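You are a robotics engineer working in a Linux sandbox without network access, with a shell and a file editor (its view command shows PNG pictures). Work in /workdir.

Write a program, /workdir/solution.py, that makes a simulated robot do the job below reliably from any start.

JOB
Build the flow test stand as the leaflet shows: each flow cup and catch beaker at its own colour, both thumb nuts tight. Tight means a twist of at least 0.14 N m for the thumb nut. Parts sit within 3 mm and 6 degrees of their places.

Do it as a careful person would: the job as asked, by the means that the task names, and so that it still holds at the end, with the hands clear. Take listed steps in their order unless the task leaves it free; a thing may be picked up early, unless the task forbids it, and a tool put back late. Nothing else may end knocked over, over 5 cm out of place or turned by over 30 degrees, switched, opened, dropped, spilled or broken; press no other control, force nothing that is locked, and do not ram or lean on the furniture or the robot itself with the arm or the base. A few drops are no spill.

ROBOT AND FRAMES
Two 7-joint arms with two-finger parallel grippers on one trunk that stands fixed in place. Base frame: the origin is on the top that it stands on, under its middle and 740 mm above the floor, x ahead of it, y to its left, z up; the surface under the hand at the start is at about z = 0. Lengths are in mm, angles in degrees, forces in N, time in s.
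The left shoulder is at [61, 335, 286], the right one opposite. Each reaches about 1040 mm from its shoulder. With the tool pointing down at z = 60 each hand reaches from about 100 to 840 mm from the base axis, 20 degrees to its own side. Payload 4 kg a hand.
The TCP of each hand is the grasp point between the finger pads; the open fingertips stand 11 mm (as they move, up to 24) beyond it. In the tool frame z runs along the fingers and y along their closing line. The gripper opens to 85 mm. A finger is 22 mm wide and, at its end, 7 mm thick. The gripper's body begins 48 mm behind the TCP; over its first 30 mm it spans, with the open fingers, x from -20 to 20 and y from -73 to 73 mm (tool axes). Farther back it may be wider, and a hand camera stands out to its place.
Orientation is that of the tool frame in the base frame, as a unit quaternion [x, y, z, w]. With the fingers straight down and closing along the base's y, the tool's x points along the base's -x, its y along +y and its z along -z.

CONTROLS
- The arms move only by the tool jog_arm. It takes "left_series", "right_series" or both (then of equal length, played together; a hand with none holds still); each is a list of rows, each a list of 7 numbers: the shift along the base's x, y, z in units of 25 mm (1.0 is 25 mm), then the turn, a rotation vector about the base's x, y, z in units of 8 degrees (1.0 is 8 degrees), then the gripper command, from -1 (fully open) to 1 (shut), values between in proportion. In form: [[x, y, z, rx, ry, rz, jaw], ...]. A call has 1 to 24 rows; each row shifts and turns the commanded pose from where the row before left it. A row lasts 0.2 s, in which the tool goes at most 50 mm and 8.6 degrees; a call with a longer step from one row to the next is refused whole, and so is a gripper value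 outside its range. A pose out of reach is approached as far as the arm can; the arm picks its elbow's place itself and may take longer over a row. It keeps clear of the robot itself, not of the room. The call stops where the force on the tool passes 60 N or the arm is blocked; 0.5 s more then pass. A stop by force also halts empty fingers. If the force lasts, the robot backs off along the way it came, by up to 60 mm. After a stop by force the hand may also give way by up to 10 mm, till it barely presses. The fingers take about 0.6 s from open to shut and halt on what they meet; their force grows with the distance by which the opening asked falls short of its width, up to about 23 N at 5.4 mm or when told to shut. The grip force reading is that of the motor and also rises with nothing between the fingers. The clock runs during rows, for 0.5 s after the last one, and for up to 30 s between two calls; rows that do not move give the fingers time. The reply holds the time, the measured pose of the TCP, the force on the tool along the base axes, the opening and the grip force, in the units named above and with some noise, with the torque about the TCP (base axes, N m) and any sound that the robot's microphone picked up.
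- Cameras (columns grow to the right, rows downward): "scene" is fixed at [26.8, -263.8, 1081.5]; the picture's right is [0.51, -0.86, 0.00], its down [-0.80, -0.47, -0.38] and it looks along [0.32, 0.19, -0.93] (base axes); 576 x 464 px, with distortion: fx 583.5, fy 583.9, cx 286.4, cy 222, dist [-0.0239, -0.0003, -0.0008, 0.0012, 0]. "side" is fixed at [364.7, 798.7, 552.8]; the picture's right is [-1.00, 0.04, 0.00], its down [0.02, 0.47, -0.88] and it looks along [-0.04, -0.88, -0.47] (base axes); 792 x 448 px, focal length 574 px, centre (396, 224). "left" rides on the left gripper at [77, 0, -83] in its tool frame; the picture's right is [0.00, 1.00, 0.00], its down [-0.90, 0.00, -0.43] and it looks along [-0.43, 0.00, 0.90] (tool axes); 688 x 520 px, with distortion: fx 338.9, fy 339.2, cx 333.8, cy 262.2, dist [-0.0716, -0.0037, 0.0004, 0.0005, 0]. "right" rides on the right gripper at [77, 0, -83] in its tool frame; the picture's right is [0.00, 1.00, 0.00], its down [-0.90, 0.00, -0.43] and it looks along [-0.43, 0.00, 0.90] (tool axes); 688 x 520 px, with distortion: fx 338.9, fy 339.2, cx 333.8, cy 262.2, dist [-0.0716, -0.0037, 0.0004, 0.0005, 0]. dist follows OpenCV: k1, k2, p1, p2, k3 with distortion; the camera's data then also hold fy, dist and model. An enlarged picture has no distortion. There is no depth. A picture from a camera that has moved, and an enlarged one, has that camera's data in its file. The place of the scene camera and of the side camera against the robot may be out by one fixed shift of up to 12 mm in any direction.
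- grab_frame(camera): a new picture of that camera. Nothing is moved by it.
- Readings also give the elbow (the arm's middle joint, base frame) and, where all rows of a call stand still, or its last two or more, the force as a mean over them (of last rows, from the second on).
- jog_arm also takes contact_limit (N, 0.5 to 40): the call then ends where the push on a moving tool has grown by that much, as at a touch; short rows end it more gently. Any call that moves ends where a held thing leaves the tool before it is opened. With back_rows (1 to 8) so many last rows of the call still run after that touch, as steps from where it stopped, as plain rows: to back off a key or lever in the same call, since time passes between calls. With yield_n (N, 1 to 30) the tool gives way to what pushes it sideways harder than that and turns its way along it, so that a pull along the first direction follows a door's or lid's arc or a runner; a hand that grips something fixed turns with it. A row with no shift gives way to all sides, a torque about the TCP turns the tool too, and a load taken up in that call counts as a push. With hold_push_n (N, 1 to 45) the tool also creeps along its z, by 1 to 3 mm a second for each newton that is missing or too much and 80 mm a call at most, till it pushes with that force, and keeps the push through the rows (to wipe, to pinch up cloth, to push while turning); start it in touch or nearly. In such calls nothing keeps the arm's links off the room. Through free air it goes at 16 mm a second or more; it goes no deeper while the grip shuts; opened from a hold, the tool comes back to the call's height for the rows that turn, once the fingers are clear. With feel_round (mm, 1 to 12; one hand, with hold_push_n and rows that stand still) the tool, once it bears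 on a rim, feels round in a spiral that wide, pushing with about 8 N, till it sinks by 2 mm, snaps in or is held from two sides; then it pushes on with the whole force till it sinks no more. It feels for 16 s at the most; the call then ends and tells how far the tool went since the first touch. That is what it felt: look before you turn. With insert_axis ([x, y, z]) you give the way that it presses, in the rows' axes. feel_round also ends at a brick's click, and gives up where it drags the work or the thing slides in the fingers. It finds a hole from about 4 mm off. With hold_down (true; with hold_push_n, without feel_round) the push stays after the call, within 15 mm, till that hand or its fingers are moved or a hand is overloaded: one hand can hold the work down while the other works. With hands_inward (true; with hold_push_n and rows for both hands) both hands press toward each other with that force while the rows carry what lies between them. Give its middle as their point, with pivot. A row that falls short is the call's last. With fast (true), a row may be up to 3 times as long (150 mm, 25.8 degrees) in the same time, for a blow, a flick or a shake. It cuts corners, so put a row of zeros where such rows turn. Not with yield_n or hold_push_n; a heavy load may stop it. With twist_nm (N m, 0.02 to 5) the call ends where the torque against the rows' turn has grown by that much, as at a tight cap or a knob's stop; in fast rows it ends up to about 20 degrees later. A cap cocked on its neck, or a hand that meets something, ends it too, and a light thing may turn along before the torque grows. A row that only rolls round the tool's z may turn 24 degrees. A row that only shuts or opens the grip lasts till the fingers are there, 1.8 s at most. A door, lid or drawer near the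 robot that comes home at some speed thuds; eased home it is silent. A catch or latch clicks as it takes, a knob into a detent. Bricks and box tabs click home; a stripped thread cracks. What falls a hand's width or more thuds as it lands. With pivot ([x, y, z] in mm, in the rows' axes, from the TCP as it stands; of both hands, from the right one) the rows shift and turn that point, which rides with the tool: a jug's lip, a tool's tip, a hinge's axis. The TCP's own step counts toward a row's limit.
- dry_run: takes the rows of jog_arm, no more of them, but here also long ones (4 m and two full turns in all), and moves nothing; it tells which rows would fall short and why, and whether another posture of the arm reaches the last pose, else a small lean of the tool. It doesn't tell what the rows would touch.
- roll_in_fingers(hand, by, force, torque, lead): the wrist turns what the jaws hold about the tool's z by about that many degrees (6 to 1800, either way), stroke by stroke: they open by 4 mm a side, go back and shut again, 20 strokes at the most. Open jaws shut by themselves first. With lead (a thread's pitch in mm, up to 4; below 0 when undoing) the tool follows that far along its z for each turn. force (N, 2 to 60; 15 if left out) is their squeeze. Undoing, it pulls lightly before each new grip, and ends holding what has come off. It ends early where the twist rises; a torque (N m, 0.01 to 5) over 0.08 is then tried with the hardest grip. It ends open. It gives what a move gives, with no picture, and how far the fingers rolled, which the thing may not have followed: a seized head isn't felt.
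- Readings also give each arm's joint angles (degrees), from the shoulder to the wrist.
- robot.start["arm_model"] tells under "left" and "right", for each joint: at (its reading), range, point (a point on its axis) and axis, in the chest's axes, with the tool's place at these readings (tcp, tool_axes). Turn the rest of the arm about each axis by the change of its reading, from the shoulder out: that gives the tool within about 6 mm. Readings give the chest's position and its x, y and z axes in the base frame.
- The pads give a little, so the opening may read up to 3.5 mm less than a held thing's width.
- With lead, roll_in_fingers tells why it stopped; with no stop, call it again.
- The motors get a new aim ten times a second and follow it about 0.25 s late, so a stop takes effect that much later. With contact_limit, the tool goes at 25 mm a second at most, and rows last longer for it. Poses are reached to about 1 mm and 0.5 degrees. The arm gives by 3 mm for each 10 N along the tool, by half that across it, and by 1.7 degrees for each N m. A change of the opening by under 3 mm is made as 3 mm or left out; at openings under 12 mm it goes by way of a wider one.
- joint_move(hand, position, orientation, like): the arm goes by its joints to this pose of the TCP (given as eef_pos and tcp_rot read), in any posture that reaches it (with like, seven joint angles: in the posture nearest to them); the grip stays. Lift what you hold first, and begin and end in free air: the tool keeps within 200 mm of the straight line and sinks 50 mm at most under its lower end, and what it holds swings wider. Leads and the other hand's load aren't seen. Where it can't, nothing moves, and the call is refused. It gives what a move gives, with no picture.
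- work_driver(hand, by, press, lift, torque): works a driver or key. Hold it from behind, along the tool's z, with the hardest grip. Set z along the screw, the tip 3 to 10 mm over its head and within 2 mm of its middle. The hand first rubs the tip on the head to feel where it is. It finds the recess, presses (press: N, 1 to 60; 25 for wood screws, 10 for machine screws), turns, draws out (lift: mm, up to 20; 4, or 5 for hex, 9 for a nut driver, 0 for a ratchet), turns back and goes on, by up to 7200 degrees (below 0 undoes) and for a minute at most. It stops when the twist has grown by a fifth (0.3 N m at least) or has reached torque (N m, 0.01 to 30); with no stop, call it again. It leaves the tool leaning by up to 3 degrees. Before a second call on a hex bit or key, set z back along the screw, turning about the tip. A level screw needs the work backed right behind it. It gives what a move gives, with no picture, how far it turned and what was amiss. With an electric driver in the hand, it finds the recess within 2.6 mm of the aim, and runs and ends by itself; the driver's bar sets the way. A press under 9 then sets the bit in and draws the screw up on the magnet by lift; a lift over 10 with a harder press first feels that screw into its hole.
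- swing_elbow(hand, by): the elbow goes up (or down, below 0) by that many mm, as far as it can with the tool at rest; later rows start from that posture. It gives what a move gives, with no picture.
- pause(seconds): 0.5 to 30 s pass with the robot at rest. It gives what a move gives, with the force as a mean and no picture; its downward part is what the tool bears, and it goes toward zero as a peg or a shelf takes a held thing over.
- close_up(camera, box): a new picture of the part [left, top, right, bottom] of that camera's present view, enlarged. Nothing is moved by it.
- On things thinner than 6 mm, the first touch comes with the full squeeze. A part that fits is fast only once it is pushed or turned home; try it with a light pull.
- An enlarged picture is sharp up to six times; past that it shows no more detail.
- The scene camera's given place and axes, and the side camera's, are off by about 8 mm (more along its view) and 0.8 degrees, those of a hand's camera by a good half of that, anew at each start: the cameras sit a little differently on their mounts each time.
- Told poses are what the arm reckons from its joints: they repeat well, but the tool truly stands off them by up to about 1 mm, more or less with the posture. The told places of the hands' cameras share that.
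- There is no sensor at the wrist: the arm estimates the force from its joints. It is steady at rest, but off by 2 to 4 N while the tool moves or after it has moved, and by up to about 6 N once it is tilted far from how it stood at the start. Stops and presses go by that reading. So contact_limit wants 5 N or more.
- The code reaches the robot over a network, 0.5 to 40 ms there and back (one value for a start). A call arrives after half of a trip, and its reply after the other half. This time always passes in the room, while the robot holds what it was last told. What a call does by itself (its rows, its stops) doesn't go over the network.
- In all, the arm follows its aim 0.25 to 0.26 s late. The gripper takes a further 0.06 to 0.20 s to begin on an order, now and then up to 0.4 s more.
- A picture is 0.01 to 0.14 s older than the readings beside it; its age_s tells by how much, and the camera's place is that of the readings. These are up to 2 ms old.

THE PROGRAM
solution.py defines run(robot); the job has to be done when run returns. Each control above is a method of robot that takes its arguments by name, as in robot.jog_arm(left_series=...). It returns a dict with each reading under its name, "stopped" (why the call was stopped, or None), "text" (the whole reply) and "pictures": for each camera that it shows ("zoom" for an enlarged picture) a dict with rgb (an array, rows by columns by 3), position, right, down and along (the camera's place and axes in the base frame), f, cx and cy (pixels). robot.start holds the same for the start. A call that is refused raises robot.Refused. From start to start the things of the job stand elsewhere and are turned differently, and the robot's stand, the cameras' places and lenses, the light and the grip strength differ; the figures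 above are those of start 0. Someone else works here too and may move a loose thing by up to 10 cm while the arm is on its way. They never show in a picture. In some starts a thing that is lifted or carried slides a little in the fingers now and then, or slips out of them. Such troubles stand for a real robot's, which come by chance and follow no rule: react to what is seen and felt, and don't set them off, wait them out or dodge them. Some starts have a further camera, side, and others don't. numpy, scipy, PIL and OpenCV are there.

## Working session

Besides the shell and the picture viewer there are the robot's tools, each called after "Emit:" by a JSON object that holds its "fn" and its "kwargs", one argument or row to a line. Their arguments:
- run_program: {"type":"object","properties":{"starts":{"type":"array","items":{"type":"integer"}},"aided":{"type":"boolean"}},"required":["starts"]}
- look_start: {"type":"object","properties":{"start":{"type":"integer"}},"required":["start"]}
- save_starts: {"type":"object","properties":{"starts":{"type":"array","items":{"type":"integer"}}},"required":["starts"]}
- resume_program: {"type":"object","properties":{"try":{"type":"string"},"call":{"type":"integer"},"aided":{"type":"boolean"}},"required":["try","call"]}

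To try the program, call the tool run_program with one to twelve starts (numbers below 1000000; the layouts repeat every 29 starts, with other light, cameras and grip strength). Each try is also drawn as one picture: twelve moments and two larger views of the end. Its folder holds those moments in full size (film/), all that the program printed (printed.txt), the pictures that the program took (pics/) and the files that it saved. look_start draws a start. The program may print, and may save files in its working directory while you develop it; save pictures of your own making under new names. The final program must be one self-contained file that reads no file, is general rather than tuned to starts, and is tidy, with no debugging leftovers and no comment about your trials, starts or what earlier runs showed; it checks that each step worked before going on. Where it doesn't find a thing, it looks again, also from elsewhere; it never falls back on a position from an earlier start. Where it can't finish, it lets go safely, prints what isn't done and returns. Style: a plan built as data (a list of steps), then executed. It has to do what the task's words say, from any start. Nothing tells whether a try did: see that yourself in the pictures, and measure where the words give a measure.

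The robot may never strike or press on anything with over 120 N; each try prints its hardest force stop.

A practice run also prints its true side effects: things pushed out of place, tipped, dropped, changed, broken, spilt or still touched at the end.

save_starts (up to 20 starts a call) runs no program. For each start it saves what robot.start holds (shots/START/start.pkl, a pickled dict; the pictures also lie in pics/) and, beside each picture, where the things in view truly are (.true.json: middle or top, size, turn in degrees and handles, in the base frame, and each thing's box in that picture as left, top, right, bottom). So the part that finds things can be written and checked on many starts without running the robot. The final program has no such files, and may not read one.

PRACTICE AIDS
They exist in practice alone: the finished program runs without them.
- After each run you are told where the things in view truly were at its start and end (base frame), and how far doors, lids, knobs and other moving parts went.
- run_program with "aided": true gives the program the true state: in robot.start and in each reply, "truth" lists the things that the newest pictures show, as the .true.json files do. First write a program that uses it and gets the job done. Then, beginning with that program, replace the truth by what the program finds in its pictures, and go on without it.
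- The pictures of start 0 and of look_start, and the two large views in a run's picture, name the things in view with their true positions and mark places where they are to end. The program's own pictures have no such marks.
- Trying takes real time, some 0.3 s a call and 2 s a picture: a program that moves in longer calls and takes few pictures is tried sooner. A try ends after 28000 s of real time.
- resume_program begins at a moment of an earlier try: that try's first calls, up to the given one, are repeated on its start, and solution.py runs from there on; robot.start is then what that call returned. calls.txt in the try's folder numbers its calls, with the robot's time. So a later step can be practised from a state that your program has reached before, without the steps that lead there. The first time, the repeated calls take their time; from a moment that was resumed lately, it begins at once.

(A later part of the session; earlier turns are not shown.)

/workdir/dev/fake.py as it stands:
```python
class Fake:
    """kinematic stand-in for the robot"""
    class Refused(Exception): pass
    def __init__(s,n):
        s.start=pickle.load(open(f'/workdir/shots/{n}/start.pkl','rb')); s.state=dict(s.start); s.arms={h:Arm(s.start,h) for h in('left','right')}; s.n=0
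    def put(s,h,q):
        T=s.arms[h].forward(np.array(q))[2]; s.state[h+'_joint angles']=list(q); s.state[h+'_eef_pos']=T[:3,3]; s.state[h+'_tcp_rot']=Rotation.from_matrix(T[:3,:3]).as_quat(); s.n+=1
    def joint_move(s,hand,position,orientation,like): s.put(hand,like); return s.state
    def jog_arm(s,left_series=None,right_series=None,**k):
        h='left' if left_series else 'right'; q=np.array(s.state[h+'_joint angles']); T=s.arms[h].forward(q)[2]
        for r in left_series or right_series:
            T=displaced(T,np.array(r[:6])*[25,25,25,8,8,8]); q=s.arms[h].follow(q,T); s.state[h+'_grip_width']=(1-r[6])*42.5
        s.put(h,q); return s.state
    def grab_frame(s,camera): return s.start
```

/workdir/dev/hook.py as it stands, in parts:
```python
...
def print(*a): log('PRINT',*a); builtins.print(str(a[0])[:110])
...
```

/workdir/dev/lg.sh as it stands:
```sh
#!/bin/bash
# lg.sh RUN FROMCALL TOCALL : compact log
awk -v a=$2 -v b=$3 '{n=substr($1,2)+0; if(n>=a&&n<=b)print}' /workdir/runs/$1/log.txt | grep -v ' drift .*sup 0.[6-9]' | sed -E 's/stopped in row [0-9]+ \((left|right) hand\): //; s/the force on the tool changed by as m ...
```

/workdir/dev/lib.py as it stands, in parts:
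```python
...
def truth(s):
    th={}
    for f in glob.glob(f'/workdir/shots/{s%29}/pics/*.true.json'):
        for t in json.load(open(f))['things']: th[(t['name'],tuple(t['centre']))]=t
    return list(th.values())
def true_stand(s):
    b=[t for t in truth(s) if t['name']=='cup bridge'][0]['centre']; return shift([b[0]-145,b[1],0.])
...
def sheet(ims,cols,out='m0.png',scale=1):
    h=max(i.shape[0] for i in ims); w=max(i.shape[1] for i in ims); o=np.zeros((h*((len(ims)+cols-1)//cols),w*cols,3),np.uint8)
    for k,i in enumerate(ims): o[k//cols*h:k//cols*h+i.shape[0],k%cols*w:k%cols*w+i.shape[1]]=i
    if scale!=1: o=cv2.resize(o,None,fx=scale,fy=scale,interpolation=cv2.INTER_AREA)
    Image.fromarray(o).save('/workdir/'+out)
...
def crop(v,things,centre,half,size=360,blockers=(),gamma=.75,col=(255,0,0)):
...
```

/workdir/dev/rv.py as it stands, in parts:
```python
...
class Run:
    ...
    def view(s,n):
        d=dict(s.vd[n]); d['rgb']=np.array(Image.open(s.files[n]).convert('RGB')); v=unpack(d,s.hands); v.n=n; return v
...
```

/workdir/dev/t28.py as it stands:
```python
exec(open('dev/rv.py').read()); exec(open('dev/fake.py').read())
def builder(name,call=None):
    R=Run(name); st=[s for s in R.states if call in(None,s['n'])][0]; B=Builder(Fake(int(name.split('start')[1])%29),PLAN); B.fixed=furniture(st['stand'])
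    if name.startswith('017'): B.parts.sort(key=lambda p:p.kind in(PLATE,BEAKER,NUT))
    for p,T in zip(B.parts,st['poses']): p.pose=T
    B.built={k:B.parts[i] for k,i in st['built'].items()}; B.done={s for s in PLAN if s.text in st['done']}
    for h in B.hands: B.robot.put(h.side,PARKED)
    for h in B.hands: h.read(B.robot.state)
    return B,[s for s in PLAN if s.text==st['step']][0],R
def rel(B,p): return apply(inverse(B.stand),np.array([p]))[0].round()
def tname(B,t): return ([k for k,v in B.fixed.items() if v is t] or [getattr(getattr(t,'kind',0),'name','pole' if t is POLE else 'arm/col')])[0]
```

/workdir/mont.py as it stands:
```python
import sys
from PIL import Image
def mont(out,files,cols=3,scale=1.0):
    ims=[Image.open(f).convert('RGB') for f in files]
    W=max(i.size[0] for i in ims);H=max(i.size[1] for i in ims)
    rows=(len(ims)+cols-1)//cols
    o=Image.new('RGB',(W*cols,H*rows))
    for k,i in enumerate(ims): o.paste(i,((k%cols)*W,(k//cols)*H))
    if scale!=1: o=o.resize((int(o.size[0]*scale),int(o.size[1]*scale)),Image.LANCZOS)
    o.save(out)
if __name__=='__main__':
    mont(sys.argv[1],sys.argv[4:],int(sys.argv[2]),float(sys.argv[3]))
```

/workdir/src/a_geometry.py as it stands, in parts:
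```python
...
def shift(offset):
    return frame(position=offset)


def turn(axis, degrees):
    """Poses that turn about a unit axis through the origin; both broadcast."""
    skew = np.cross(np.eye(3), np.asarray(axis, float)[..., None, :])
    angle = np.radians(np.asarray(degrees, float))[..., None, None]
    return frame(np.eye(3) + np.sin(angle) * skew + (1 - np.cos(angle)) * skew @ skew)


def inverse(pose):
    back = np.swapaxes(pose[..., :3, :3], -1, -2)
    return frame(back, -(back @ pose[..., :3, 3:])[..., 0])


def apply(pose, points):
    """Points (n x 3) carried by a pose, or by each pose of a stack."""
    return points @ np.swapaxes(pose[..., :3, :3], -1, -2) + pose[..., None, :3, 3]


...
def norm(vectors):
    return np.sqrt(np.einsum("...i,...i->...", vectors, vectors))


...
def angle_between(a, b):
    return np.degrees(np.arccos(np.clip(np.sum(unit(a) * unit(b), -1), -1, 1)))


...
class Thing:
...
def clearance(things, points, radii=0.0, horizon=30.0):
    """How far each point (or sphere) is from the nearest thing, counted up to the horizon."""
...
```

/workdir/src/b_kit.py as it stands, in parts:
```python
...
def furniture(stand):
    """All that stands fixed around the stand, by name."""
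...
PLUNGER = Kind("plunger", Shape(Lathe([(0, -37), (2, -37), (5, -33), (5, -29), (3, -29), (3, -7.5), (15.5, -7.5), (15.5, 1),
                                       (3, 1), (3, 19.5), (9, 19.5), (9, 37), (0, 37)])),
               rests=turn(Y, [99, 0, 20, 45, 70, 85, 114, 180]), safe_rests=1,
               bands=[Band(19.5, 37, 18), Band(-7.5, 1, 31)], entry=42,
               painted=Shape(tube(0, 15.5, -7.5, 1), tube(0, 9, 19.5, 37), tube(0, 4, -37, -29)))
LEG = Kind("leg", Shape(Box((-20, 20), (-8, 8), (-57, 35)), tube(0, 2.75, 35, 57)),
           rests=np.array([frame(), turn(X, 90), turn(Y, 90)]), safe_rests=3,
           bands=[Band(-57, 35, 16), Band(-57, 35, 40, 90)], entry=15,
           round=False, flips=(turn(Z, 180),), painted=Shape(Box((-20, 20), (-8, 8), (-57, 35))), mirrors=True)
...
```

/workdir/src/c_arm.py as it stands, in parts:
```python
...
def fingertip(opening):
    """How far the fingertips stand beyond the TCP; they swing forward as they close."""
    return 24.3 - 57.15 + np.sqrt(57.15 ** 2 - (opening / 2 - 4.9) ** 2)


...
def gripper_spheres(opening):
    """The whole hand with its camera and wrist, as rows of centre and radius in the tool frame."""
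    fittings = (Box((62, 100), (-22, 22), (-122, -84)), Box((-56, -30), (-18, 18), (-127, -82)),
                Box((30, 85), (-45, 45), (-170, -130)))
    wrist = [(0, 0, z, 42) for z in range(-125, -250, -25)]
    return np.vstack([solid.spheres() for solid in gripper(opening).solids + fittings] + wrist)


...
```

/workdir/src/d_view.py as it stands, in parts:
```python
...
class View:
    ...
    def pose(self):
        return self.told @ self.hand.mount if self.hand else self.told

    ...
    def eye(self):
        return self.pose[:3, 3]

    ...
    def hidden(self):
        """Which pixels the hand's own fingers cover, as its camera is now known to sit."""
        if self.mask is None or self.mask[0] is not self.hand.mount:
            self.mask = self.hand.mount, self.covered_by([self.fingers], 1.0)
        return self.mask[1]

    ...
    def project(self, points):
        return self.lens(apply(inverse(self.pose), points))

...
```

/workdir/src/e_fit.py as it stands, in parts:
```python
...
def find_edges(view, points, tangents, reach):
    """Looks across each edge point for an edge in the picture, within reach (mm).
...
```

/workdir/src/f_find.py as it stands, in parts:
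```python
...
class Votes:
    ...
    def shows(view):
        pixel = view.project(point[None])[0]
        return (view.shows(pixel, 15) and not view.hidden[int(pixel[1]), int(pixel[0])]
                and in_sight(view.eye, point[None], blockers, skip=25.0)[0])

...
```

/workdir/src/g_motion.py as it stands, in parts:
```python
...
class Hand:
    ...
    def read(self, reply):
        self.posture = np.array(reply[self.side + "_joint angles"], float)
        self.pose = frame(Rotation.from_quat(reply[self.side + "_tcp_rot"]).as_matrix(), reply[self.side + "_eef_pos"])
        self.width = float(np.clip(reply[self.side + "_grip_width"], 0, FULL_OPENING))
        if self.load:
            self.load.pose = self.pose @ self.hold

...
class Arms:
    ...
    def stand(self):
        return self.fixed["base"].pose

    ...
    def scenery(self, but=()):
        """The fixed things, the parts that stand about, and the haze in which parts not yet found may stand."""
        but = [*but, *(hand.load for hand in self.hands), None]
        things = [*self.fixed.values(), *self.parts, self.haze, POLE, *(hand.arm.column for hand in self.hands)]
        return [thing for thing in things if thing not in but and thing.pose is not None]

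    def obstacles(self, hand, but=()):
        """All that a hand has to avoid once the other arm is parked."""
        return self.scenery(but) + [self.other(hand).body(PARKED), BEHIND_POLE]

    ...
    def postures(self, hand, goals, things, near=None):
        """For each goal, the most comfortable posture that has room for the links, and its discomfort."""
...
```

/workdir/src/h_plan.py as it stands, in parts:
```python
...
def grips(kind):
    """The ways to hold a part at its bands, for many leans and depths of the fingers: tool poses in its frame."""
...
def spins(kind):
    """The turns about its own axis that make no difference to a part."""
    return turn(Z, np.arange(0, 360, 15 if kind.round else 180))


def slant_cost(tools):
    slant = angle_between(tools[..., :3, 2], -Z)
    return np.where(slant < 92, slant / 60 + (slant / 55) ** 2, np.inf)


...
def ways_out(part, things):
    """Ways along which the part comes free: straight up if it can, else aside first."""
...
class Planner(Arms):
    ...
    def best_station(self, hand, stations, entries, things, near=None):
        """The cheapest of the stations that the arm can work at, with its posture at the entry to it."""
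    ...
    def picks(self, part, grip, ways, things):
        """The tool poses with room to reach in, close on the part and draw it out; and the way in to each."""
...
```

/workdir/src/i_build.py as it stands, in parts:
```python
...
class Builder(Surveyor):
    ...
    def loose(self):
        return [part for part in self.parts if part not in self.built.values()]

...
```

```bash
cd /workdir && cat > dev/t33.py <<'E'
exec(open('dev/t28.py').read())
def why(B,part,top=12):
    things=B.scenery([part]); out=[]
    print('pose',rel(B,part.position),'axis',(inverse(B.stand)@part.pose)[:3,2],'ways',[w.round().tolist() for w in ways_out(part,things)])
    for g in grips(part.kind):
        for T in part.pose@spins(part.kind)@g.tool:
            if not np.isfinite(slant_cost(T)): continue
            s=gripper_spheres(round(g.width+7)); p=apply(T,s[:,:3])
            out.append((clearance(things,p,s[:,3],7).min(),g,T))
    out.sort(key=lambda o:-o[0])
    for gap,g,T in out[:top]:
        s=gripper_spheres(round(g.width+7)); p=apply(T,s[:,:3]); c=[(clearance([t],p,s[:,3],7),tname(B,t)) for t in things]; c.sort(key=lambda x:x[0].min())
        reach=[np.isfinite(B.postures(h,T[None],B.obstacles(h,[part]))[1][0]) for h in B.hands]
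        tip=apply(g.tool,np.array([[0,0,fingertip(g.width)]]))[0]
        print(f'gap {gap:.1f} w{g.width} tip {tip.round()} slant {angle_between(T[:3,2],-Z):.0f}',[(n,round(x.min(),1),s[x.argmin()].round().tolist()) for x,n in c[:2]],reach)
if __name__=='__main__':
    B,step,R=builder(sys.argv[1],int(sys.argv[2]))
    for p in B.loose():
        if p.kind is step.kind and p.colour==step.colour and p.pose is not None: why(B,p)
E
python3 dev/t33.py 018_start33 272; python3 dev/t33.py 018_start34 565
```

```text
pose [ 243. -221.   10.] axis [-0.84 -0.54 -0.06] ways [[[18.0, -30.0, 25.0], [18.0, -30.0, 70.0]], [[18.0, -30.0, 3.0], [18.0, -30.0, 70.0]], [[80.0, 0.0, 3.0], [80.0, 0.0, 70.0]], [[69.0, 40.0, 3.0], [69.0, 40.0, 70.0]]]
gap -1.3 w40 tip [ 0.  1. 27.] slant 18 [('leaflet', np.float64(-1.3), [8.0, -27.0, 18.0, 4.0]), ('board', np.float64(0.1), [-11.0, -30.0, 21.0, 0.0])] [np.True_, np.False_]
gap -1.3 w40 tip [-0. -1. 27.] slant 18 [('leaflet', np.float64(-1.3), [-8.0, 27.0, 18.0, 4.0]), ('board', np.float64(0.1), [11.0, 30.0, 21.0, 0.0])] [np.True_, np.False_]
gap -1.6 w40 tip [ 0.  1. 27.] slant 33 [('leaflet', np.float64(-1.6), [11.0, -24.0, 21.0, 0.0]), ('board', np.float64(-0.1), [-8.0, -27.0, 13.0, 4.0])] [np.True_, np.False_]
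gap -1.6 w40 tip [-0. -1. 27.] slant 33 [('leaflet', np.float64(-1.6), [-11.0, 24.0, 21.0, 0.0]), ('board', np.float64(-0.1), [8.0, 27.0, 13.0, 4.0])] [np.True_, np.False_]
gap -1.8 w40 tip [ 0.  3. 26.] slant 33 [('leaflet', np.float64(-1.8), [11.0, -24.0, 21.0, 0.0]), ('board', np.float64(-0.8), [-8.0, -38.0, 15.0, 0.0])] [np.True_, np.False_]
gap -1.8 w40 tip [-0. -3. 26.] slant 33 [('leaflet', np.float64(-1.8), [-11.0, 24.0, 21.0, 0.0]), ('board', np.float64(-0.8), [8.0, 38.0, 15.0, 0.0])] [np.True_, np.False_]
gap -2.1 w40 tip [ 0.  2. 25.] slant 48 [('table', np.float64(-2.1), [-11.0, 30.0, 21.0, 0.0]), ('board', np.float64(-2.0), [-8.0, -38.0, 15.0, 0.0])] [np.True_, np.False_]
gap -2.1 w40 tip [-0. -1. 28.] slant 48 [('board', np.float64(-2.1), [-8.0, -27.0, 13.0, 4.0]), ('table', np.float64(0.6), [-11.0, 30.0, 21.0, 0.0])] [np.True_, np.False_]
gap -2.3 w40 tip [ 0.  1. 27.] slant 48 [('board', np.float64(-2.3), [-8.0, -27.0, 13.0, 4.0]), ('table', np.float64(-0.7), [-11.0, 30.0, 21.0, 0.0])] [np.True_, np.False_]
gap -2.6 w40 tip [-0. -4. 25.] slant 33 [('leaflet', np.float64(-2.6), [-8.0, 27.0, 18.0, 4.0]), ('table', np.float64(-1.9), [11.0, -30.0, 21.0, 0.0])] [np.True_, np.False_]
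gap -2.6 w40 tip [ 0.  4. 25.] slant 33 [('leaflet', np.float64(-2.6), [8.0, -27.0, 18.0, 4.0]), ('table', np.float64(-1.9), [-11.0, 30.0, 21.0, 0.0])] [np.True_, np.False_]
gap -2.7 w40 tip [ 0.  3. 26.] slant 18 [('leaflet', np.float64(-2.7), [8.0, -27.0, 18.0, 4.0]), ('board', np.float64(0.6), [-11.0, -30.0, 21.0, 0.0])] [np.True_, np.False_]
pose [-60. 306.  24.] axis [ 0.7   0.7  -0.16] ways [[[0.0, 0.0, 97.0]]]
gap 2.8 w18 tip [ 3.  0. 14.] slant 17 [('holders', np.float64(2.8), [-11.0, -20.0, 24.0, 0.0]), ('board', np.float64(3.9), [-11.0, 20.0, 24.0, 0.0])] [np.False_, np.False_]
gap 2.8 w18 tip [-3.  0. 14.] slant 17 [('holders', np.float64(2.8), [11.0, 20.0, 24.0, 0.0]), ('board', np.float64(3.9), [11.0, -20.0, 24.0, 0.0])] [np.False_, np.False_]
gap 2.1 w18 tip [ 3.  0. 14.] slant 9 [('holders', np.float64(2.1), [-8.0, -16.0, 0.0, 4.0]), ('table', np.float64(7.0), [-8.0, -16.0, -10.0, 4.0])] [np.True_, np.False_]
gap 2.1 w18 tip [-3.  0. 14.] slant 9 [('holders', np.float64(2.1), [8.0, 16.0, 0.0, 4.0]), ('table', np.float64(7.0), [-8.0, -16.0, -10.0, 4.0])] [np.True_, np.False_]
gap 2.0 w18 tip [ 8.  0. 14.] slant 9 [('holders', np.float64(2.0), [-4.0, -23.0, -4.0, 4.0]), ('board', np.float64(3.8), [-11.0, -20.0, 24.0, 0.0])] [np.True_, np.False_]
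gap 2.0 w18 tip [-8.  0. 14.] slant 9 [('holders', np.float64(2.0), [4.0, 23.0, -4.0, 4.0]), ('board', np.float64(3.8), [11.0, -20.0, 24.0, 0.0])] [np.True_, np.False_]
gap 2.0 w18 tip [ 5.  0. 14.] slant 17 [('board', np.float64(2.0), [-11.0, 20.0, 24.0, 0.0]), ('holders', np.float64(2.8), [-11.0, -20.0, 24.0, 0.0])] [np.False_, np.False_]
gap 2.0 w18 tip [-5.  0. 14.] slant 17 [('board', np.float64(2.0), [11.0, -20.0, 24.0, 0.0]), ('holders', np.float64(2.8), [11.0, 20.0, 24.0, 0.0])] [np.False_, np.False_]
gap 1.8 w18 tip [ 5.  0. 14.] slant 9 [('holders', np.float64(1.8), [-8.0, -16.0, 0.0, 4.0]), ('board', np.float64(6.8), [-11.0, -20.0, 24.0, 0.0])] [np.True_, np.False_]
gap 1.8 w18 tip [-5.  0. 14.] slant 9 [('holders', np.float64(1.8), [8.0, 16.0, 0.0, 4.0]), ('board', np.float64(6.8), [11.0, -20.0, 24.0, 0.0])] [np.True_, np.False_]
gap 0.5 w18 tip [ 3.  0. 17.] slant 17 [('holders', np.float64(0.5), [-11.0, -20.0, 24.0, 0.0]), ('board', np.float64(3.5), [-11.0, 20.0, 24.0, 0.0])] [np.False_, np.False_]
gap 0.5 w18 tip [ 5.  0. 17.] slant 17 [('holders', np.float64(0.5), [-11.0, -20.0, 24.0, 0.0]), ('board', np.float64(1.6), [-11.0, 20.0, 24.0, 0.0])] [np.False_, np.False_]
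```

```bash
cd /workdir && cat > dev/t34.py <<'E'
__name__='x'
exec(open('dev/t33.py').read())
B,step,R=builder('018_start34',565)
part=[p for p in B.loose() if p.kind is PLUNGER][0]
print(B.stand[:3,3],[h.arm.shoulder for h in B.hands],part.position)
things=B.scenery([part]); ways=ways_out(part,things)
for B.least_gap in (1.5,.5):
  for g in grips(PLUNGER):
    pk=B.picks(part,g,ways,things)
    if pk[0]:
        print(B.least_gap,g.width,apply(g.tool,np.array([[0,0,fingertip(g.width)]]))[0].round(),len(pk[0]),[B.best_station(h,*pk,B.obstacles(h,[part])) is not None for h in B.hands],[round(s.cost,1) for s in pk[0]])
E
python3 dev/t34.py
```

```text
[348.37 -39.58   0.  ] [array([  60. , -330.1,  285.8]), array([ 60. , 329.9, 285.8])] [288.21 266.09  24.41]
1.5 18 [ 3.  0. 14.] 1 [False, False] [np.float64(3.9)]
1.5 18 [ 5.  0. 14.] 1 [False, False] [np.float64(4.3)]
1.5 18 [-3.  0. 14.] 1 [False, False] [np.float64(3.9)]
1.5 18 [-5.  0. 14.] 1 [False, False] [np.float64(4.3)]
0.5 18 [ 3.  0. 14.] 1 [False, False] [np.float64(3.9)]
0.5 18 [ 5.  0. 14.] 2 [True, False] [np.float64(6.1), np.float64(4.3)]
0.5 18 [ 8.  0. 14.] 1 [True, False] [np.float64(5.7)]
0.5 18 [-3.  0. 14.] 1 [False, False] [np.float64(3.9)]
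0.5 18 [-5.  0. 14.] 2 [True, False] [np.float64(4.3), np.float64(6.1)]
0.5 18 [-8.  0. 14.] 1 [True, False] [np.float64(5.7)]
```

```bash
cd /workdir && grep -l 'truth(' dev/t*.py | xargs wc -l; for f in dev/t2[0-9].py; do echo "--- $f"; head -c 400 $f; done 2>/dev/null | head -90
```

```text
   7 dev/t12.py
  12 dev/t14.py
  11 dev/t16.py
  26 dev/t6.py
  12 dev/t7.py
  23 dev/t8.py
  91 total
--- dev/t20.py
exec(open('dev/lib.py').read())
R=[ready(s) for s in (9,19,2,0,16,11)]
xs=np.arange(300,420,2.); zs=np.arange(40,200,2.); S=np.zeros((len(xs),len(zs))); N=S.copy()
for cal,sur,stand in R:
    for v in cal+sur:
        g=np.log(cv2.GaussianBlur(v.rgb,(0,0),1).astype(np.float32).mean(-1)+10); m=np.hypot(cv2.Sobel(g,-1,1,0),cv2.Sobel(g,-1,0,1)); m=m/(m+.5)
        for y in range(340,600,20):
        --- dev/t21.py
exec(open('dev/t6.py').read().split("if __name__")[0]); exec(open('dev/fake.py').read())
for k in (BEAKER,CUP,PLUNGER,LEG,BRIDGE,PLATE,NUT,LEVEL,TIMER):
    t0=time.time(); g=grips(k); b=min(g,key=lambda g:g.cost+float(slant_cost(g.tool))); 
    if len(sys.argv)<2: print(k.name,len(g),round(time.time()-t0,1),'tipz',apply(b.tool,np.array([[0,0,fingertip(b.width)]])),round(b.cost,2),b.standoff)
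def --- dev/t22.py
exec(open('dev/lib.py').read()); exec(open('dev/fake.py').read())
for s in map(int,sys.argv[1:]):
    A=Planner(Fake(s)); A.fixed=furniture(true_stand(s)); R,L=A.hands
    for hand,other in((R,L),(L,R)):
      for kind,place,yaw in((PLATE,(SLOT_X,0,58),90),(BRIDGE,(0,0,119),90),(CUP,(0,87,121),0),(CUP,(0,-87,121),180),(NUT,(0,142,137),90)):
        A.robot.put(other.side,PARKED); seat=A.stand@shif--- dev/t23.py
exec(open('dev/rv.py').read())
ims=[]
for name,n in(('016_start2',102),('016_start19',124)):
    R=Run(name); v=R.view(n); f=[f for f in R.fits if f['who']=='slid' and n in f['n']][0]; d=[f for f in R.fits if f['who']=='drift' and n in f['n']][0]
    bl=[Thing(SH[a],b) for a,b in d['blockers']]
    im=overlay(v,[Thing(BASE,d['pose'])],bl,scale=2); v.told=f['told'][1]; im=overlay(v,[Thing(PLATE.sha--- dev/t24.py
exec(open('dev/rv.py').read())
ims=[]; R=Run(sys.argv[1]); half=float(sys.argv[2])
for n in map(int,sys.argv[3:]):
    v=R.view(n); f=[f for f in R.fits if f['who'] in('slid','check','confirm','tighten') and n in f['n']][-1]; d=[f for f in R.fits if f['who']=='drift' and n in f['n']]
    t=Thing(SH[f['name']],f['pose']); v0=R.view(n); v.told=f['told'][f['n'].index(n)]
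    im=crop(v,[t],t.position,--- dev/t25.py
exec(open('dev/rv.py').read())
for s in (0,1,2,3,4,9,11,16,18,19):
  d=pickle.load(open(f'runs/013_start{s}/survey.pkl','rb')); out=[]
  for h in('right','left'):
    for ds in([v for v in d['cal'] if v['side']==h],[v for v in d['cal']+d['survey'] if v['side']==h]):
        A=np.vstack([np.c_[v['tool'][:3,:2],np.eye(3)] for v in ds]); b=np.concatenate([(v['told']-v['tool'])[:3,3]+83*v['tool'][:3,2--- dev/t26.py
exec(open('dev/lib.py').read())
for s in (0,1,3,9,11,19):
  line=f'{s}'
  for fix in(0,1):
    hands,cal,sur,stand=load_survey(s)
    for v in cal+sur:
        if fix: R=v.told[:3,:3]@Rotation.from_euler('xyz',[-25.5,0,90],degrees=True).as_matrix().T; v.told[:3,3]=v.fingers.position+R@[77,0,-83]
    st=[calibrate(hands[h],stand,[v for v in cal if v.hand.side==h])[0] for h in hands]
    st=[calibra--- dev/t27.py
exec(open('dev/dims.py').read()); exec(open('dev/rv.py').read())
R=Run('016_start1'); f=[f for f in R.finds if max(f['views'])==454][0]; vs=[R.view(n) for n in f['views']][1:]
i=[k for k in range(len(f['before'])) if f['before'][k] is None][0]; T=f['after'][i]; fx=list(furniture(R.stand).values())
def make(r,c,z,h): return Shape(Lathe([(h,-7.5),(c,-7.5),(c,z),(r,z),(r,7.5),(h,7.5)]))
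x=(13,7.5,-2,--- dev/t28.py
exec(open('dev/rv.py').read()); exec(open('dev/fake.py').read())
def builder(name,call=None):
    R=Run(name); st=[s for s in R.states if call in(None,s['n'])][0]; B=Builder(Fake(int(name.split('start')[1])%29),PLAN); B.fixed=furniture(st['stand'])
    if name.startswith('017'): B.parts.sort(key=lambda p:p.kind in(PLATE,BEAKER,NUT))
    for p,T in zip(B.parts,st['poses']): p.pose=T
    B.built={k:--- dev/t29.py
exec(open('dev/lib.py').read()); exec(open('dev/fake.py').read())
for s in map(int,sys.argv[1:]):
    A=Planner(Fake(s)); A.fixed=furniture(true_stand(s)); R,L=A.hands; print(A.stand[:3,3])
    for other,hand in((R,L),(L,R)):
      for kind,place,yaw in((PLATE,(SLOT_X,0,58),90),(BRIDGE,(0,0,119),90)):
        A.robot.put(hand.side,PARKED); seat=A.stand@shift(place); tool=shift((0,0,kind.shape.boun
```

```bash
cd /workdir && cat dev/t21.py | cut -c1-260; sed -n 1,14p dev/t6.py | cut -c1-260; python3 - <<'E'
exec(open('/workdir/dev/lib.py').read())
for s in range(29):
    st=true_stand(s); out=[]
    for t in truth(s):
        c=np.array(t['centre'])-st[:3,3]
        if t['name']=='stand leg': out.append(f"({c[0]:.0f},{c[1]:.0f},{c[2]:.0f}) y{t['yaw']:.0f} t{t.get('tilt')}")
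    print(s,st[:2,3],' | '.join(out))
E
```

```text
exec(open('dev/t6.py').read().split("if __name__")[0]); exec(open('dev/fake.py').read())
for k in (BEAKER,CUP,PLUNGER,LEG,BRIDGE,PLATE,NUT,LEVEL,TIMER):
    t0=time.time(); g=grips(k); b=min(g,key=lambda g:g.cost+float(slant_cost(g.tool))); 
    if len(sys.argv)<2: print(k.name,len(g),round(time.time()-t0,1),'tipz',apply(b.tool,np.array([[0,0,fingertip(b.width)]])),round(b.cost,2),b.standoff)
def seats():
    return ([(PLATE,'grey',(SLOT_X,0,58))]+[(BEAKER,c,(0,y,44)) for c,y in STATIONS.items()]+[(LEG,'grey',(0,y,80)) for y in(LEFT,RIGHT)]+[(BRIDGE,'grey',(0,0,119))]+[(NUT,'brass',(0,y,130.5)) for y in(LEFT,RIGHT)]
      +[(CUP,c,(0,y,121)) for c,y in STATIONS.items()]+[(PLUNGER,'grey',(0,y,145)) for y in STATIONS.values()]+[(TIMER,'red',(FRONT_RING_X,RIGHT,60.5)),(LEVEL,'lime',(FRONT_RING_X,LEFT,31))])
def why(A,p,seats):
    things=A.scenery([p]); ways=ways_out(p,things); print(p.kind.name,p.position.round(),'axis',p.pose[:3,2],'ways',len(ways),'seat',seats[0,:3,3])
    if not ways: return
    T={}
    for g in grips(p.kind):
        lean=int(round(angle_between(g.tool[:3,2],-Z)))*int(np.sign(g.tool[0,2]+1e-6)); pk=A.picks(p,g,ways,things); r=T.setdefault(lean,np.zeros(6,int))
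        pl=A.places(p.kind,seats,g.tool,g.width,things) if (pk[0] or p.kind is LEVEL) else ([],[]); r[:2]+=[bool(pk[0]),bool(pl[0])]
        if pk[0] and pl[0] and r[1]<6:
            for i,h in enumerate(A.hands): o=A.obstacles(h,[p]); r[2+2*i:4+2*i]+=[A.best_station(h,*pk,o) is not None,A.best_station(h,*pl,o) is not None]
    print('   ',{k:v.tolist() for k,v in T.items() if v.any()})
for s in map(int,sys.argv[1:]):
    cal,sur,stand=ready(s); P=all_parts()
    for p,T in zip(P,pickle.load(open(f'dev/det{s}.pkl','rb'))): p.pose=T
    A=Planner(Fake(s)); A.fixed=furniture(stand); A.parts=P; done=[]; line=[]; t0=time.time()
    for k,c,at in seats():
        seat=stand@shift(at); cs=[p for p in P if p.kind is k and p.colour==c and p not in done and p.pose is not None]
        if not cs: line.append(k.name+' missing'); continue
        for p in cs:
            r=A.plan_carry(p,shift(k.short*Z)@seat[None])
            if r: break
        if not r:
            t1=time.time(); q=A.plan_relay(p,shift(k.short*Z)@seat)
            if q:
                p.pose=q.place.tool@inverse(q.grip.tool); line.append(f"RELAY {time.time()-t1:.0f}s {q.hand.side[0]}{q.cost:.1f} {angle_between(q.pick.tool[:3,2],-Z):.0f}/{angle_between(q.place.tool[:3,2],-Z):.0f} to {apply(inverse(stand),p.position[None])[0].
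        if r: line.append(f"{k.name.split()[-1][:3]} {r.hand.side[0]}{r.cost:.1f} {angle_between(r.pick.tool[:3,2],-Z):.0f}/{angle_between(r.place.tool[:3,2],-Z):.0f}"+('*' if len(r.pick.way)>1 else ''))
        elif os.environ.get('WHY'): why(A,p,seat[None])
        else: line.append(f'{k.name} NONE {p.position.round()} t{angle_between(p.pose[:3,2],Z):.0f}')
        p.pose=seat; done.append(p)
    print(s,f'{time.time()-t0:.0f}s',' | '.join(line),flush=True)
exec(open('dev/lib.py').read())
def all_parts():
    return [Part(PLATE,'grey'),Part(BRIDGE,'grey')]+[Part(k,c) for k in(BEAKER,CUP) for c in STATIONS]+[Part(LEG,'grey') for _ in range(2)]+[Part(NUT,'brass') for _ in range(2)]+[Part(PLUNGER,'grey') for _ in range(4)]+[Part(TIMER,'red'),Part(LEVEL,'lime')]
SHORT={'catch beaker':'beaker','flow cup':'cup','ruled plate':'plate'}
def detect(s,verbose=True):
    cal,sur,stand=ready(s); F=furniture(stand); V=cal+sur; P=all_parts(); t0=time.time()
    d0=pickle.load(open(f'shots/{s%29}/start.pkl','rb')); cols=[Arm(d0,h).column for h in('left','right')]+[Thing(Shape(*POLE.shape.solids[:2]),frame())]
    area=((-340,-590),(340,590))
    S=find_parts(P[1:2],V,stand,F,cols,area); S+=find_parts(P[:1],V,stand,F,cols+P[1:2],area); t1=time.time()
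    S+=find_parts(P[2:],V,stand,F,cols+[p for p in P[:2] if p.pose is not None],area)
    line=[]
    for p in P:
        n=SHORT.get(p.kind.name,p.kind.name)
        if p.pose is None: line.append(f'MISSING {p.colour} {n}'); continue
0 [348. -90.] (32,-286,66) y-100 t0 | (272,-306,8) y87 t90
1 [298. -40.] (109,-439,66) y146 t0 | (137,-277,66) y-86 t0
2 [298. -40.] (60,-347,66) y-96 t0 | (176,-369,66) y80 t0
3 [348.  10.] (157,-358,66) y-54 t0 | (200,-520,8) y111 t90
4 [348. -90.] (261,-208,11) y-90 t88 | (182,-356,66) y2 t0
5 [348. -40.] (57,-352,66) y-143 t0 | (-59,-512,8) y-179 t90
6 [348. -90.] (270,-308,8) y-79 t90 | (53,-514,8) y133 t90
7 [298. -40.] (-8,-429,66) y-176 t0 | (36,-425,66) y43 t0
8 [348.  10.] (61,-426,66) y54 t0 | (167,-395,66) y-99 t0
9 [298. -90.] (120,-365,66) y81 t0 | (75,-513,8) y-164 t90
10 [348.  10.] (20,-419,66) y-97 t0 | (81,-353,66) y-68 t0
11 [348.  60.] (188,-261,66) y13 t0 | (184,-318,66) y-128 t0
12 [298. -40.] (41,-361,66) y79 t0 | (185,-278,66) y20 t0
13 [348.  10.] (93,-424,66) y46 t0 | (187,-299,66) y-94 t0
14 [348.  10.] (60,-518,8) y157 t90 | (190,-285,66) y-94 t0
15 [ 348. -140.] (45,-315,66) y-90 t0 | (160,-415,66) y-123 t0
16 [348.  10.] (269,-351,8) y-146 t90 | (272,-257,20) y-84 t90
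17 [348.  10.] (151,-364,66) y81 t0 | (135,-315,66) y-90 t0
18 [298. -40.] (61,-341,66) y106 t0 | (24,-279,66) y101 t0
19 [348.  10.] (43,-435,66) y-91 t0 | (104,-345,66) y-111 t0
20 [348. -40.] (45,-315,66) y-90 t0 | (182,-314,66) y165 t0
21 [298. -40.] (166,-362,66) y-113 t0 | (192,-280,66) y27 t0
22 [348. -90.] (45,-315,66) y-90 t0 | (159,-381,66) y-84 t0
23 [348. -90.] (97,-288,66) y98 t0 | (264,-367,20) y95 t90
24 [348.  10.] (191,-372,66) y-44 t0 | (135,-315,66) y-90 t0
25 [348.  10.] (31,-429,66) y18 t0 | (124,-427,66) y120 t0
26 [348.  10.] (59,-427,66) y176 t0 | (161,-355,66) y94 t0
27 [348. -40.] (21,-429,66) y28 t0 | (15,-293,66) y-52 t0
28 [348.  10.] (-9,-426,66) y-31 t0 | (176,-368,66) y167 t0
```

```bash
cd /workdir && cat > dev/t35.py <<'E'
exec(open('dev/rv.py').read())
R=Run('018_start33'); F=furniture(R.stand); c=apply(R.stand,np.array([[225,-222,12.]]))[0]
vs=[R.view(n) for n in sorted(R.vd) if n<400]
vs=[v for v in vs if v.shows(v.project(c[None])[0],40) and not v.hidden[tuple(v.project(c[None])[0,::-1].astype(int))]]
vs.sort(key=lambda v:norm(v.eye-c)); print([(v.n,apply(inverse(R.stand),v.eye[None])[0].round().tolist()) for v in vs[:12]])
leg=[p for p in [f for f in R.finds][1]['after'] if p is not None and norm(p[:3,3]-c)<60]
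th=[F['leaflet'],F["leaflet's foot"],F['board']]+[Thing(LEG.shape,p) for p in leg]
sheet([crop(v,th,c,60,500) for v in vs[:6]],3)
E
python3 dev/t35.py
```

```text
[(200, [152.0, -162.0, 189.0]), (151, [63.0, -161.0, 190.0]), (109, [293.0, -227.0, 271.0]), (295, [273.0, -237.0, 281.0]), (283, [273.0, -237.0, 281.0]), (367, [314.0, -233.0, 280.0]), (319, [314.0, -233.0, 281.0]), (331, [314.0, -233.0, 281.0]), (343, [314.0, -233.0, 281.0]), (391, [314.0, -233.0, 281.0]), (379, [315.0, -233.0, 281.0]), (355, [314.0, -233.0, 281.0])]
```

View /workdir/m0.png

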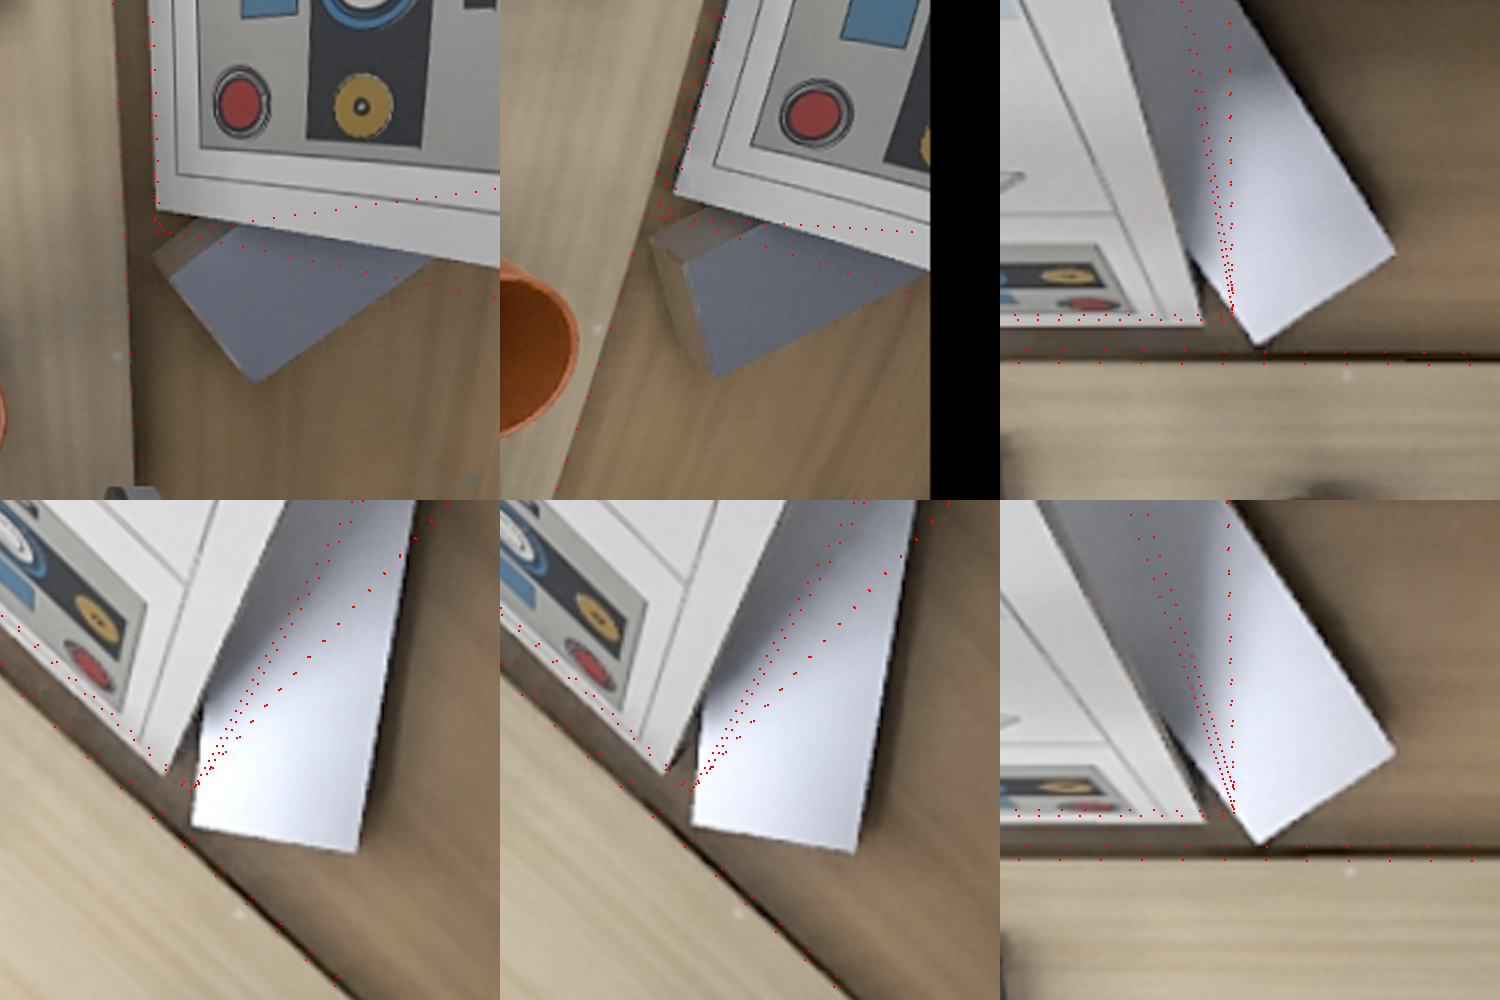

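```bash
cd /workdir && cat > dev/t36.py <<'E'
exec(open('dev/rv.py').read())
for name in ('018_start33','018_start29','018_start32','018_start36'):
    R=Run(name); vs=[R.view(n) for n in sorted(R.vd) if n<115]
    def make(x0,tilt,w,h,yc,z0):
        L=shift((x0,yc,z0))@turn(Y,tilt); P=[];T=[]
        for s in(-1,1):
            P+=[(0,s*w,z) for z in np.linspace(5,h-5,40)]; T+=[Z]*40
        for z in(0,h):
            P+=[(0,y,z) for y in np.linspace(-w+5,w-5,40)]; T+=[Y]*40
        return apply(R.stand@L,np.array(P)),np.array(T)@(R.stand@L)[:3,:3].T
    x=np.array([204,30,210,297,0,1.])
    for reach in(6,5,4,3,2,1.5,1,1):
        P,T=make(*x); A=[];b=[]
        for v in vs:
            u=v.project(P); ok=v.shows(u,8); ok[ok]=~v.hidden[tuple(u[ok,::-1].astype(int).T)]
            if ok.sum()<4: continue
            m,nrm,c,px=find_edges(v,P[ok],T[ok],reach); J=np.stack([((make(*(x+d))[0]-P)[ok]*nrm).sum(1) for d in np.eye(6)*.1],1)*10
            w=c/(c+.1)/(1+(m/(reach*.5))**2); A.append(J*w[:,None]); b.append(m*w)
        x=x+np.linalg.lstsq(np.vstack(A+[np.eye(6)*.05]),np.concatenate(b+[np.zeros(6)]),rcond=None)[0]
    print(name,x)
P,T=make(*x); ims=[]
for v in vs:
    u=v.project(P); ok=v.shows(u,8)
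    if ok.sum()>40:
        im=v.rgb.copy()
        for a,b in u[ok].astype(int): im[b-1:b+2,a-1:a+2]=(255,0,0)
        for a,b in v.project(apply(R.stand,np.array([(x_,s*210,4) for s in(-1,1) for x_ in range(205,400,10)]+[(x_,s*150,4) for s in(-1,1) for x_ in range(205,400,30)]))).astype(int):
            if 1<a<686 and 1<b<518: im[b-1:b+2,a-1:a+2]=(0,255,0)
        ims.append(im)
sheet(ims[-6:],3,scale=.8)
E
python3 dev/t36.py
```

```text
018_start33 [202.63  31.03 210.36 297.    -0.24   5.32]
018_start29 [203.37  30.6  210.63 297.    -0.06   5.15]
018_start32 [204.93  29.72 210.41 297.     0.02   0.68]
018_start36 [203.28  29.84 210.69 297.     0.26   5.54]
```

View /workdir/m0.png

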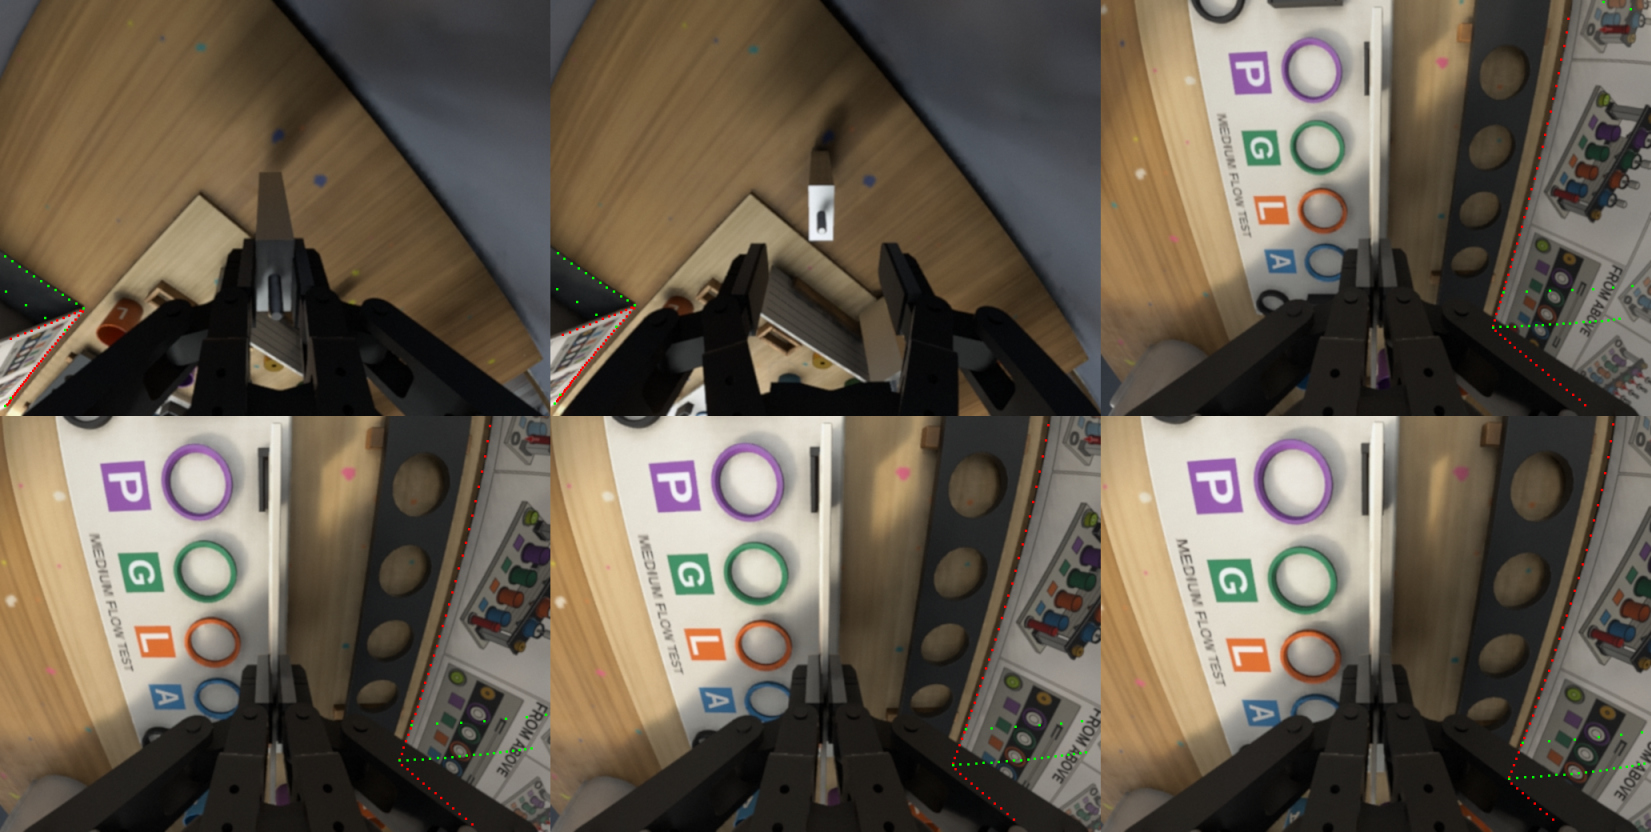

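```bash
cd /workdir && bash dev/lg.sh 018_start29 729 760 170 | grep -v -E 'drift|against' | head -24; bash dev/lg.sh 018_start35 705 727 170 | grep -v -E 'drift|against' | head -24;  bash dev/lg.sh 018_start32 630 650 170 | grep -v -E 'drift|against' | head -20; python3 mont.py m0.png 6 1 runs/018_start29/c07{3,4}*.jpg runs/018_start35/c07{0,1}*.jpg runs/018_start35/c072[0-6]*.jpg runs/018_start32/c063*.jpg
```

```text
[729 1668s] sits_at timer 1v sup 0.84 n 190 [-0.4 0. -1.2 -0.2 -0.4 -0.]
[729 1668s] ==== STEP level into the left front ring rss 351 cpu 146
[729 1668s] plan 0.5s right direct cost 3.0 at [-232.9 304.8 8.] tilt 0 slant 0/0 w 29.5 open 51.5 way 1 to [-64.4 142. 57.4]
[738 1684s] confirm level 1v sup 0.94 n 112 [0.3 -0.1 0. 0. 0. -0.]
[742 1692s] reached True 29.7
[744 1695s] firm level 1v sup 0.99 n 65 [0.1 0.1 0. 0. -0. 0.]
[744 1695s] slid level 1v sup 0.99 n 65 [0.1 0.1 0. 0. -0.3 0.]
[744 1695s] gauge misfit 49.7 [-0.3 0. 49.7 -0.1 -0.1 -0.]
[746 1697s] firm level 1v sup 0.00 n 0 [0. 0. 0. 0. 0. 0.]
[746 1697s] slid level 1v sup 0.00 n 0 [0. 0. 0. 0. 0. 0.]
[746 1697s] PRINT level into the left front ring: the level cannot be made out in the fingers
[747 1700s] set aside
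[750 1702s] firm level 1v sup 0.95 n 80 [0. 0.1 0. 0. -0. 0.]
[750 1702s] slid level 1v sup 0.96 n 80 [-0.7 0.1 0.8 0. -1.2 0.]
[752 1705s] lowered 0.3 off [0.36 0.52]
[756 1710s] confirm level 1v sup 0.95 n 112 [-0.1 -0.1 0. 0. 0. -0.]
[756 1710s] ==== STEP level into the left front ring rss 351 cpu 148
[756 1710s] plan 0.2s right direct cost 2.7 at [-179.5 140.4 8.4] tilt 0 slant 0/0 w 29.5 open 51.5 way 1 to [-64.4 142. 57.4]
[760 1717s] confirm level 1v sup 0.96 n 112 [0.1 -0.1 0. -0. -0. 0.]
[711 1698s] reached True 30.0
[713 1700s] firm level 1v sup 0.94 n 62 [0. -0.2 0. -0. 0. -0.]
[713 1700s] slid level 1v sup 0.94 n 62 [-0.5 -0.1 0.6 -0. 0.1 -0.]
[713 1700s] gauge misfit 49.0 [0.6 -0.2 49. -0. -0. 0.]
[716 1703s] firm level 1v sup 0.00 n 0 [0. 0. 0. 0. 0. 0.]
[716 1703s] slid level 1v sup 0.00 n 0 [0. 0. 0. 0. 0. 0.]
[716 1703s] PRINT level into the left front ring: the level cannot be made out in the fingers
[717 1706s] set aside
[720 1708s] firm level 1v sup 0.88 n 80 [0. 0.1 0. 0. -0. 0.]
[720 1708s] slid level 1v sup 0.92 n 80 [-0.8 0.1 1. -0. -0.9 -0.]
[722 1711s] lowered 0.4 off [0.09 0.24]
[726 1716s] confirm level 1v sup 0.90 n 86 [-0.4 -0.2 0. 0. 0. 0.]
[726 1716s] ==== STEP level into the left front ring rss 351 cpu 144
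[726 1716s] plan 42.7s right RELAY cost 14.4 at [-180.4 139.9 8.] tilt 180 slant 45/45 w 29.5 open 51.5 way 1 to [-180. 79. 27.8]
[631 1638s] firm plunger 1v sup 0.68 n 172 [-0. 0.1 -0. 0. 0. -0.]
[631 1638s] slid plunger 1v sup 0.82 n 172 [-0.2 0.1 -1.1 0. 0.6 -0.]
[631 1638s] refit cup 1v sup 0.00 n 0 [0. 0. 0. 0. 0. 0.]
[631 1638s] gauge misfit 87.8 [0.2 -1.8 87.7 -0.3 -0.3 -0.]
[634 1640s] firm plunger 1v sup 0.84 n 172 [-0. 0. -0. 0. 0. 0.]
[634 1640s] slid plunger 1v sup 0.84 n 172 [0. 0. -0.1 0. 0.1 0.]
[634 1640s] refit cup 1v sup 0.81 n 88 [-0. -0.4 0. -0. -0. -0.]
[634 1640s] gauge misfit 50.1 [0.1 0.4 50.1 0. 0.1 0.]
[636 1647s] jog_arm STOP contact [5.3 -103.5 179.]
[636 1647s] lowered 11.8 off [0.14 0.88]
[637 1654s] jog_arm it sank and bears again, or is held from two sides None [355.7, -91.3, 170.4] 17.6 -1.1 [0.4, 2.2, -0.6]
[638 1654s] firm plunger 1v sup 0.00 n 0 [0. 0. 0. 0. 0. 0.]
[638 1654s] slid plunger 1v sup 0.00 n 0 [0. 0. 0. 0. 0. 0.]
[638 1654s] PRINT plunger into the blue cup: the plunger cannot be made out in the fingers
[639 1656s] set aside
[644 1666s] firm plunger 1v sup 0.36 n 173 [0. -0.1 0. -0. -0. -0.]
[644 1666s] slid plunger 1v sup 0.60 n 175 [-2.9 -0.1 4.8 -0. 0.3 -0.]
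[646 1670s] lowered -1.9 off [-0.1 -0.22]
[650 1674s] confirm plunger 1v sup 0.86 n 220 [0. -0. -0. 0. -0. -0.]
[650 1674s] ==== STEP plunger into the blue cup rss 352 cpu 162
```

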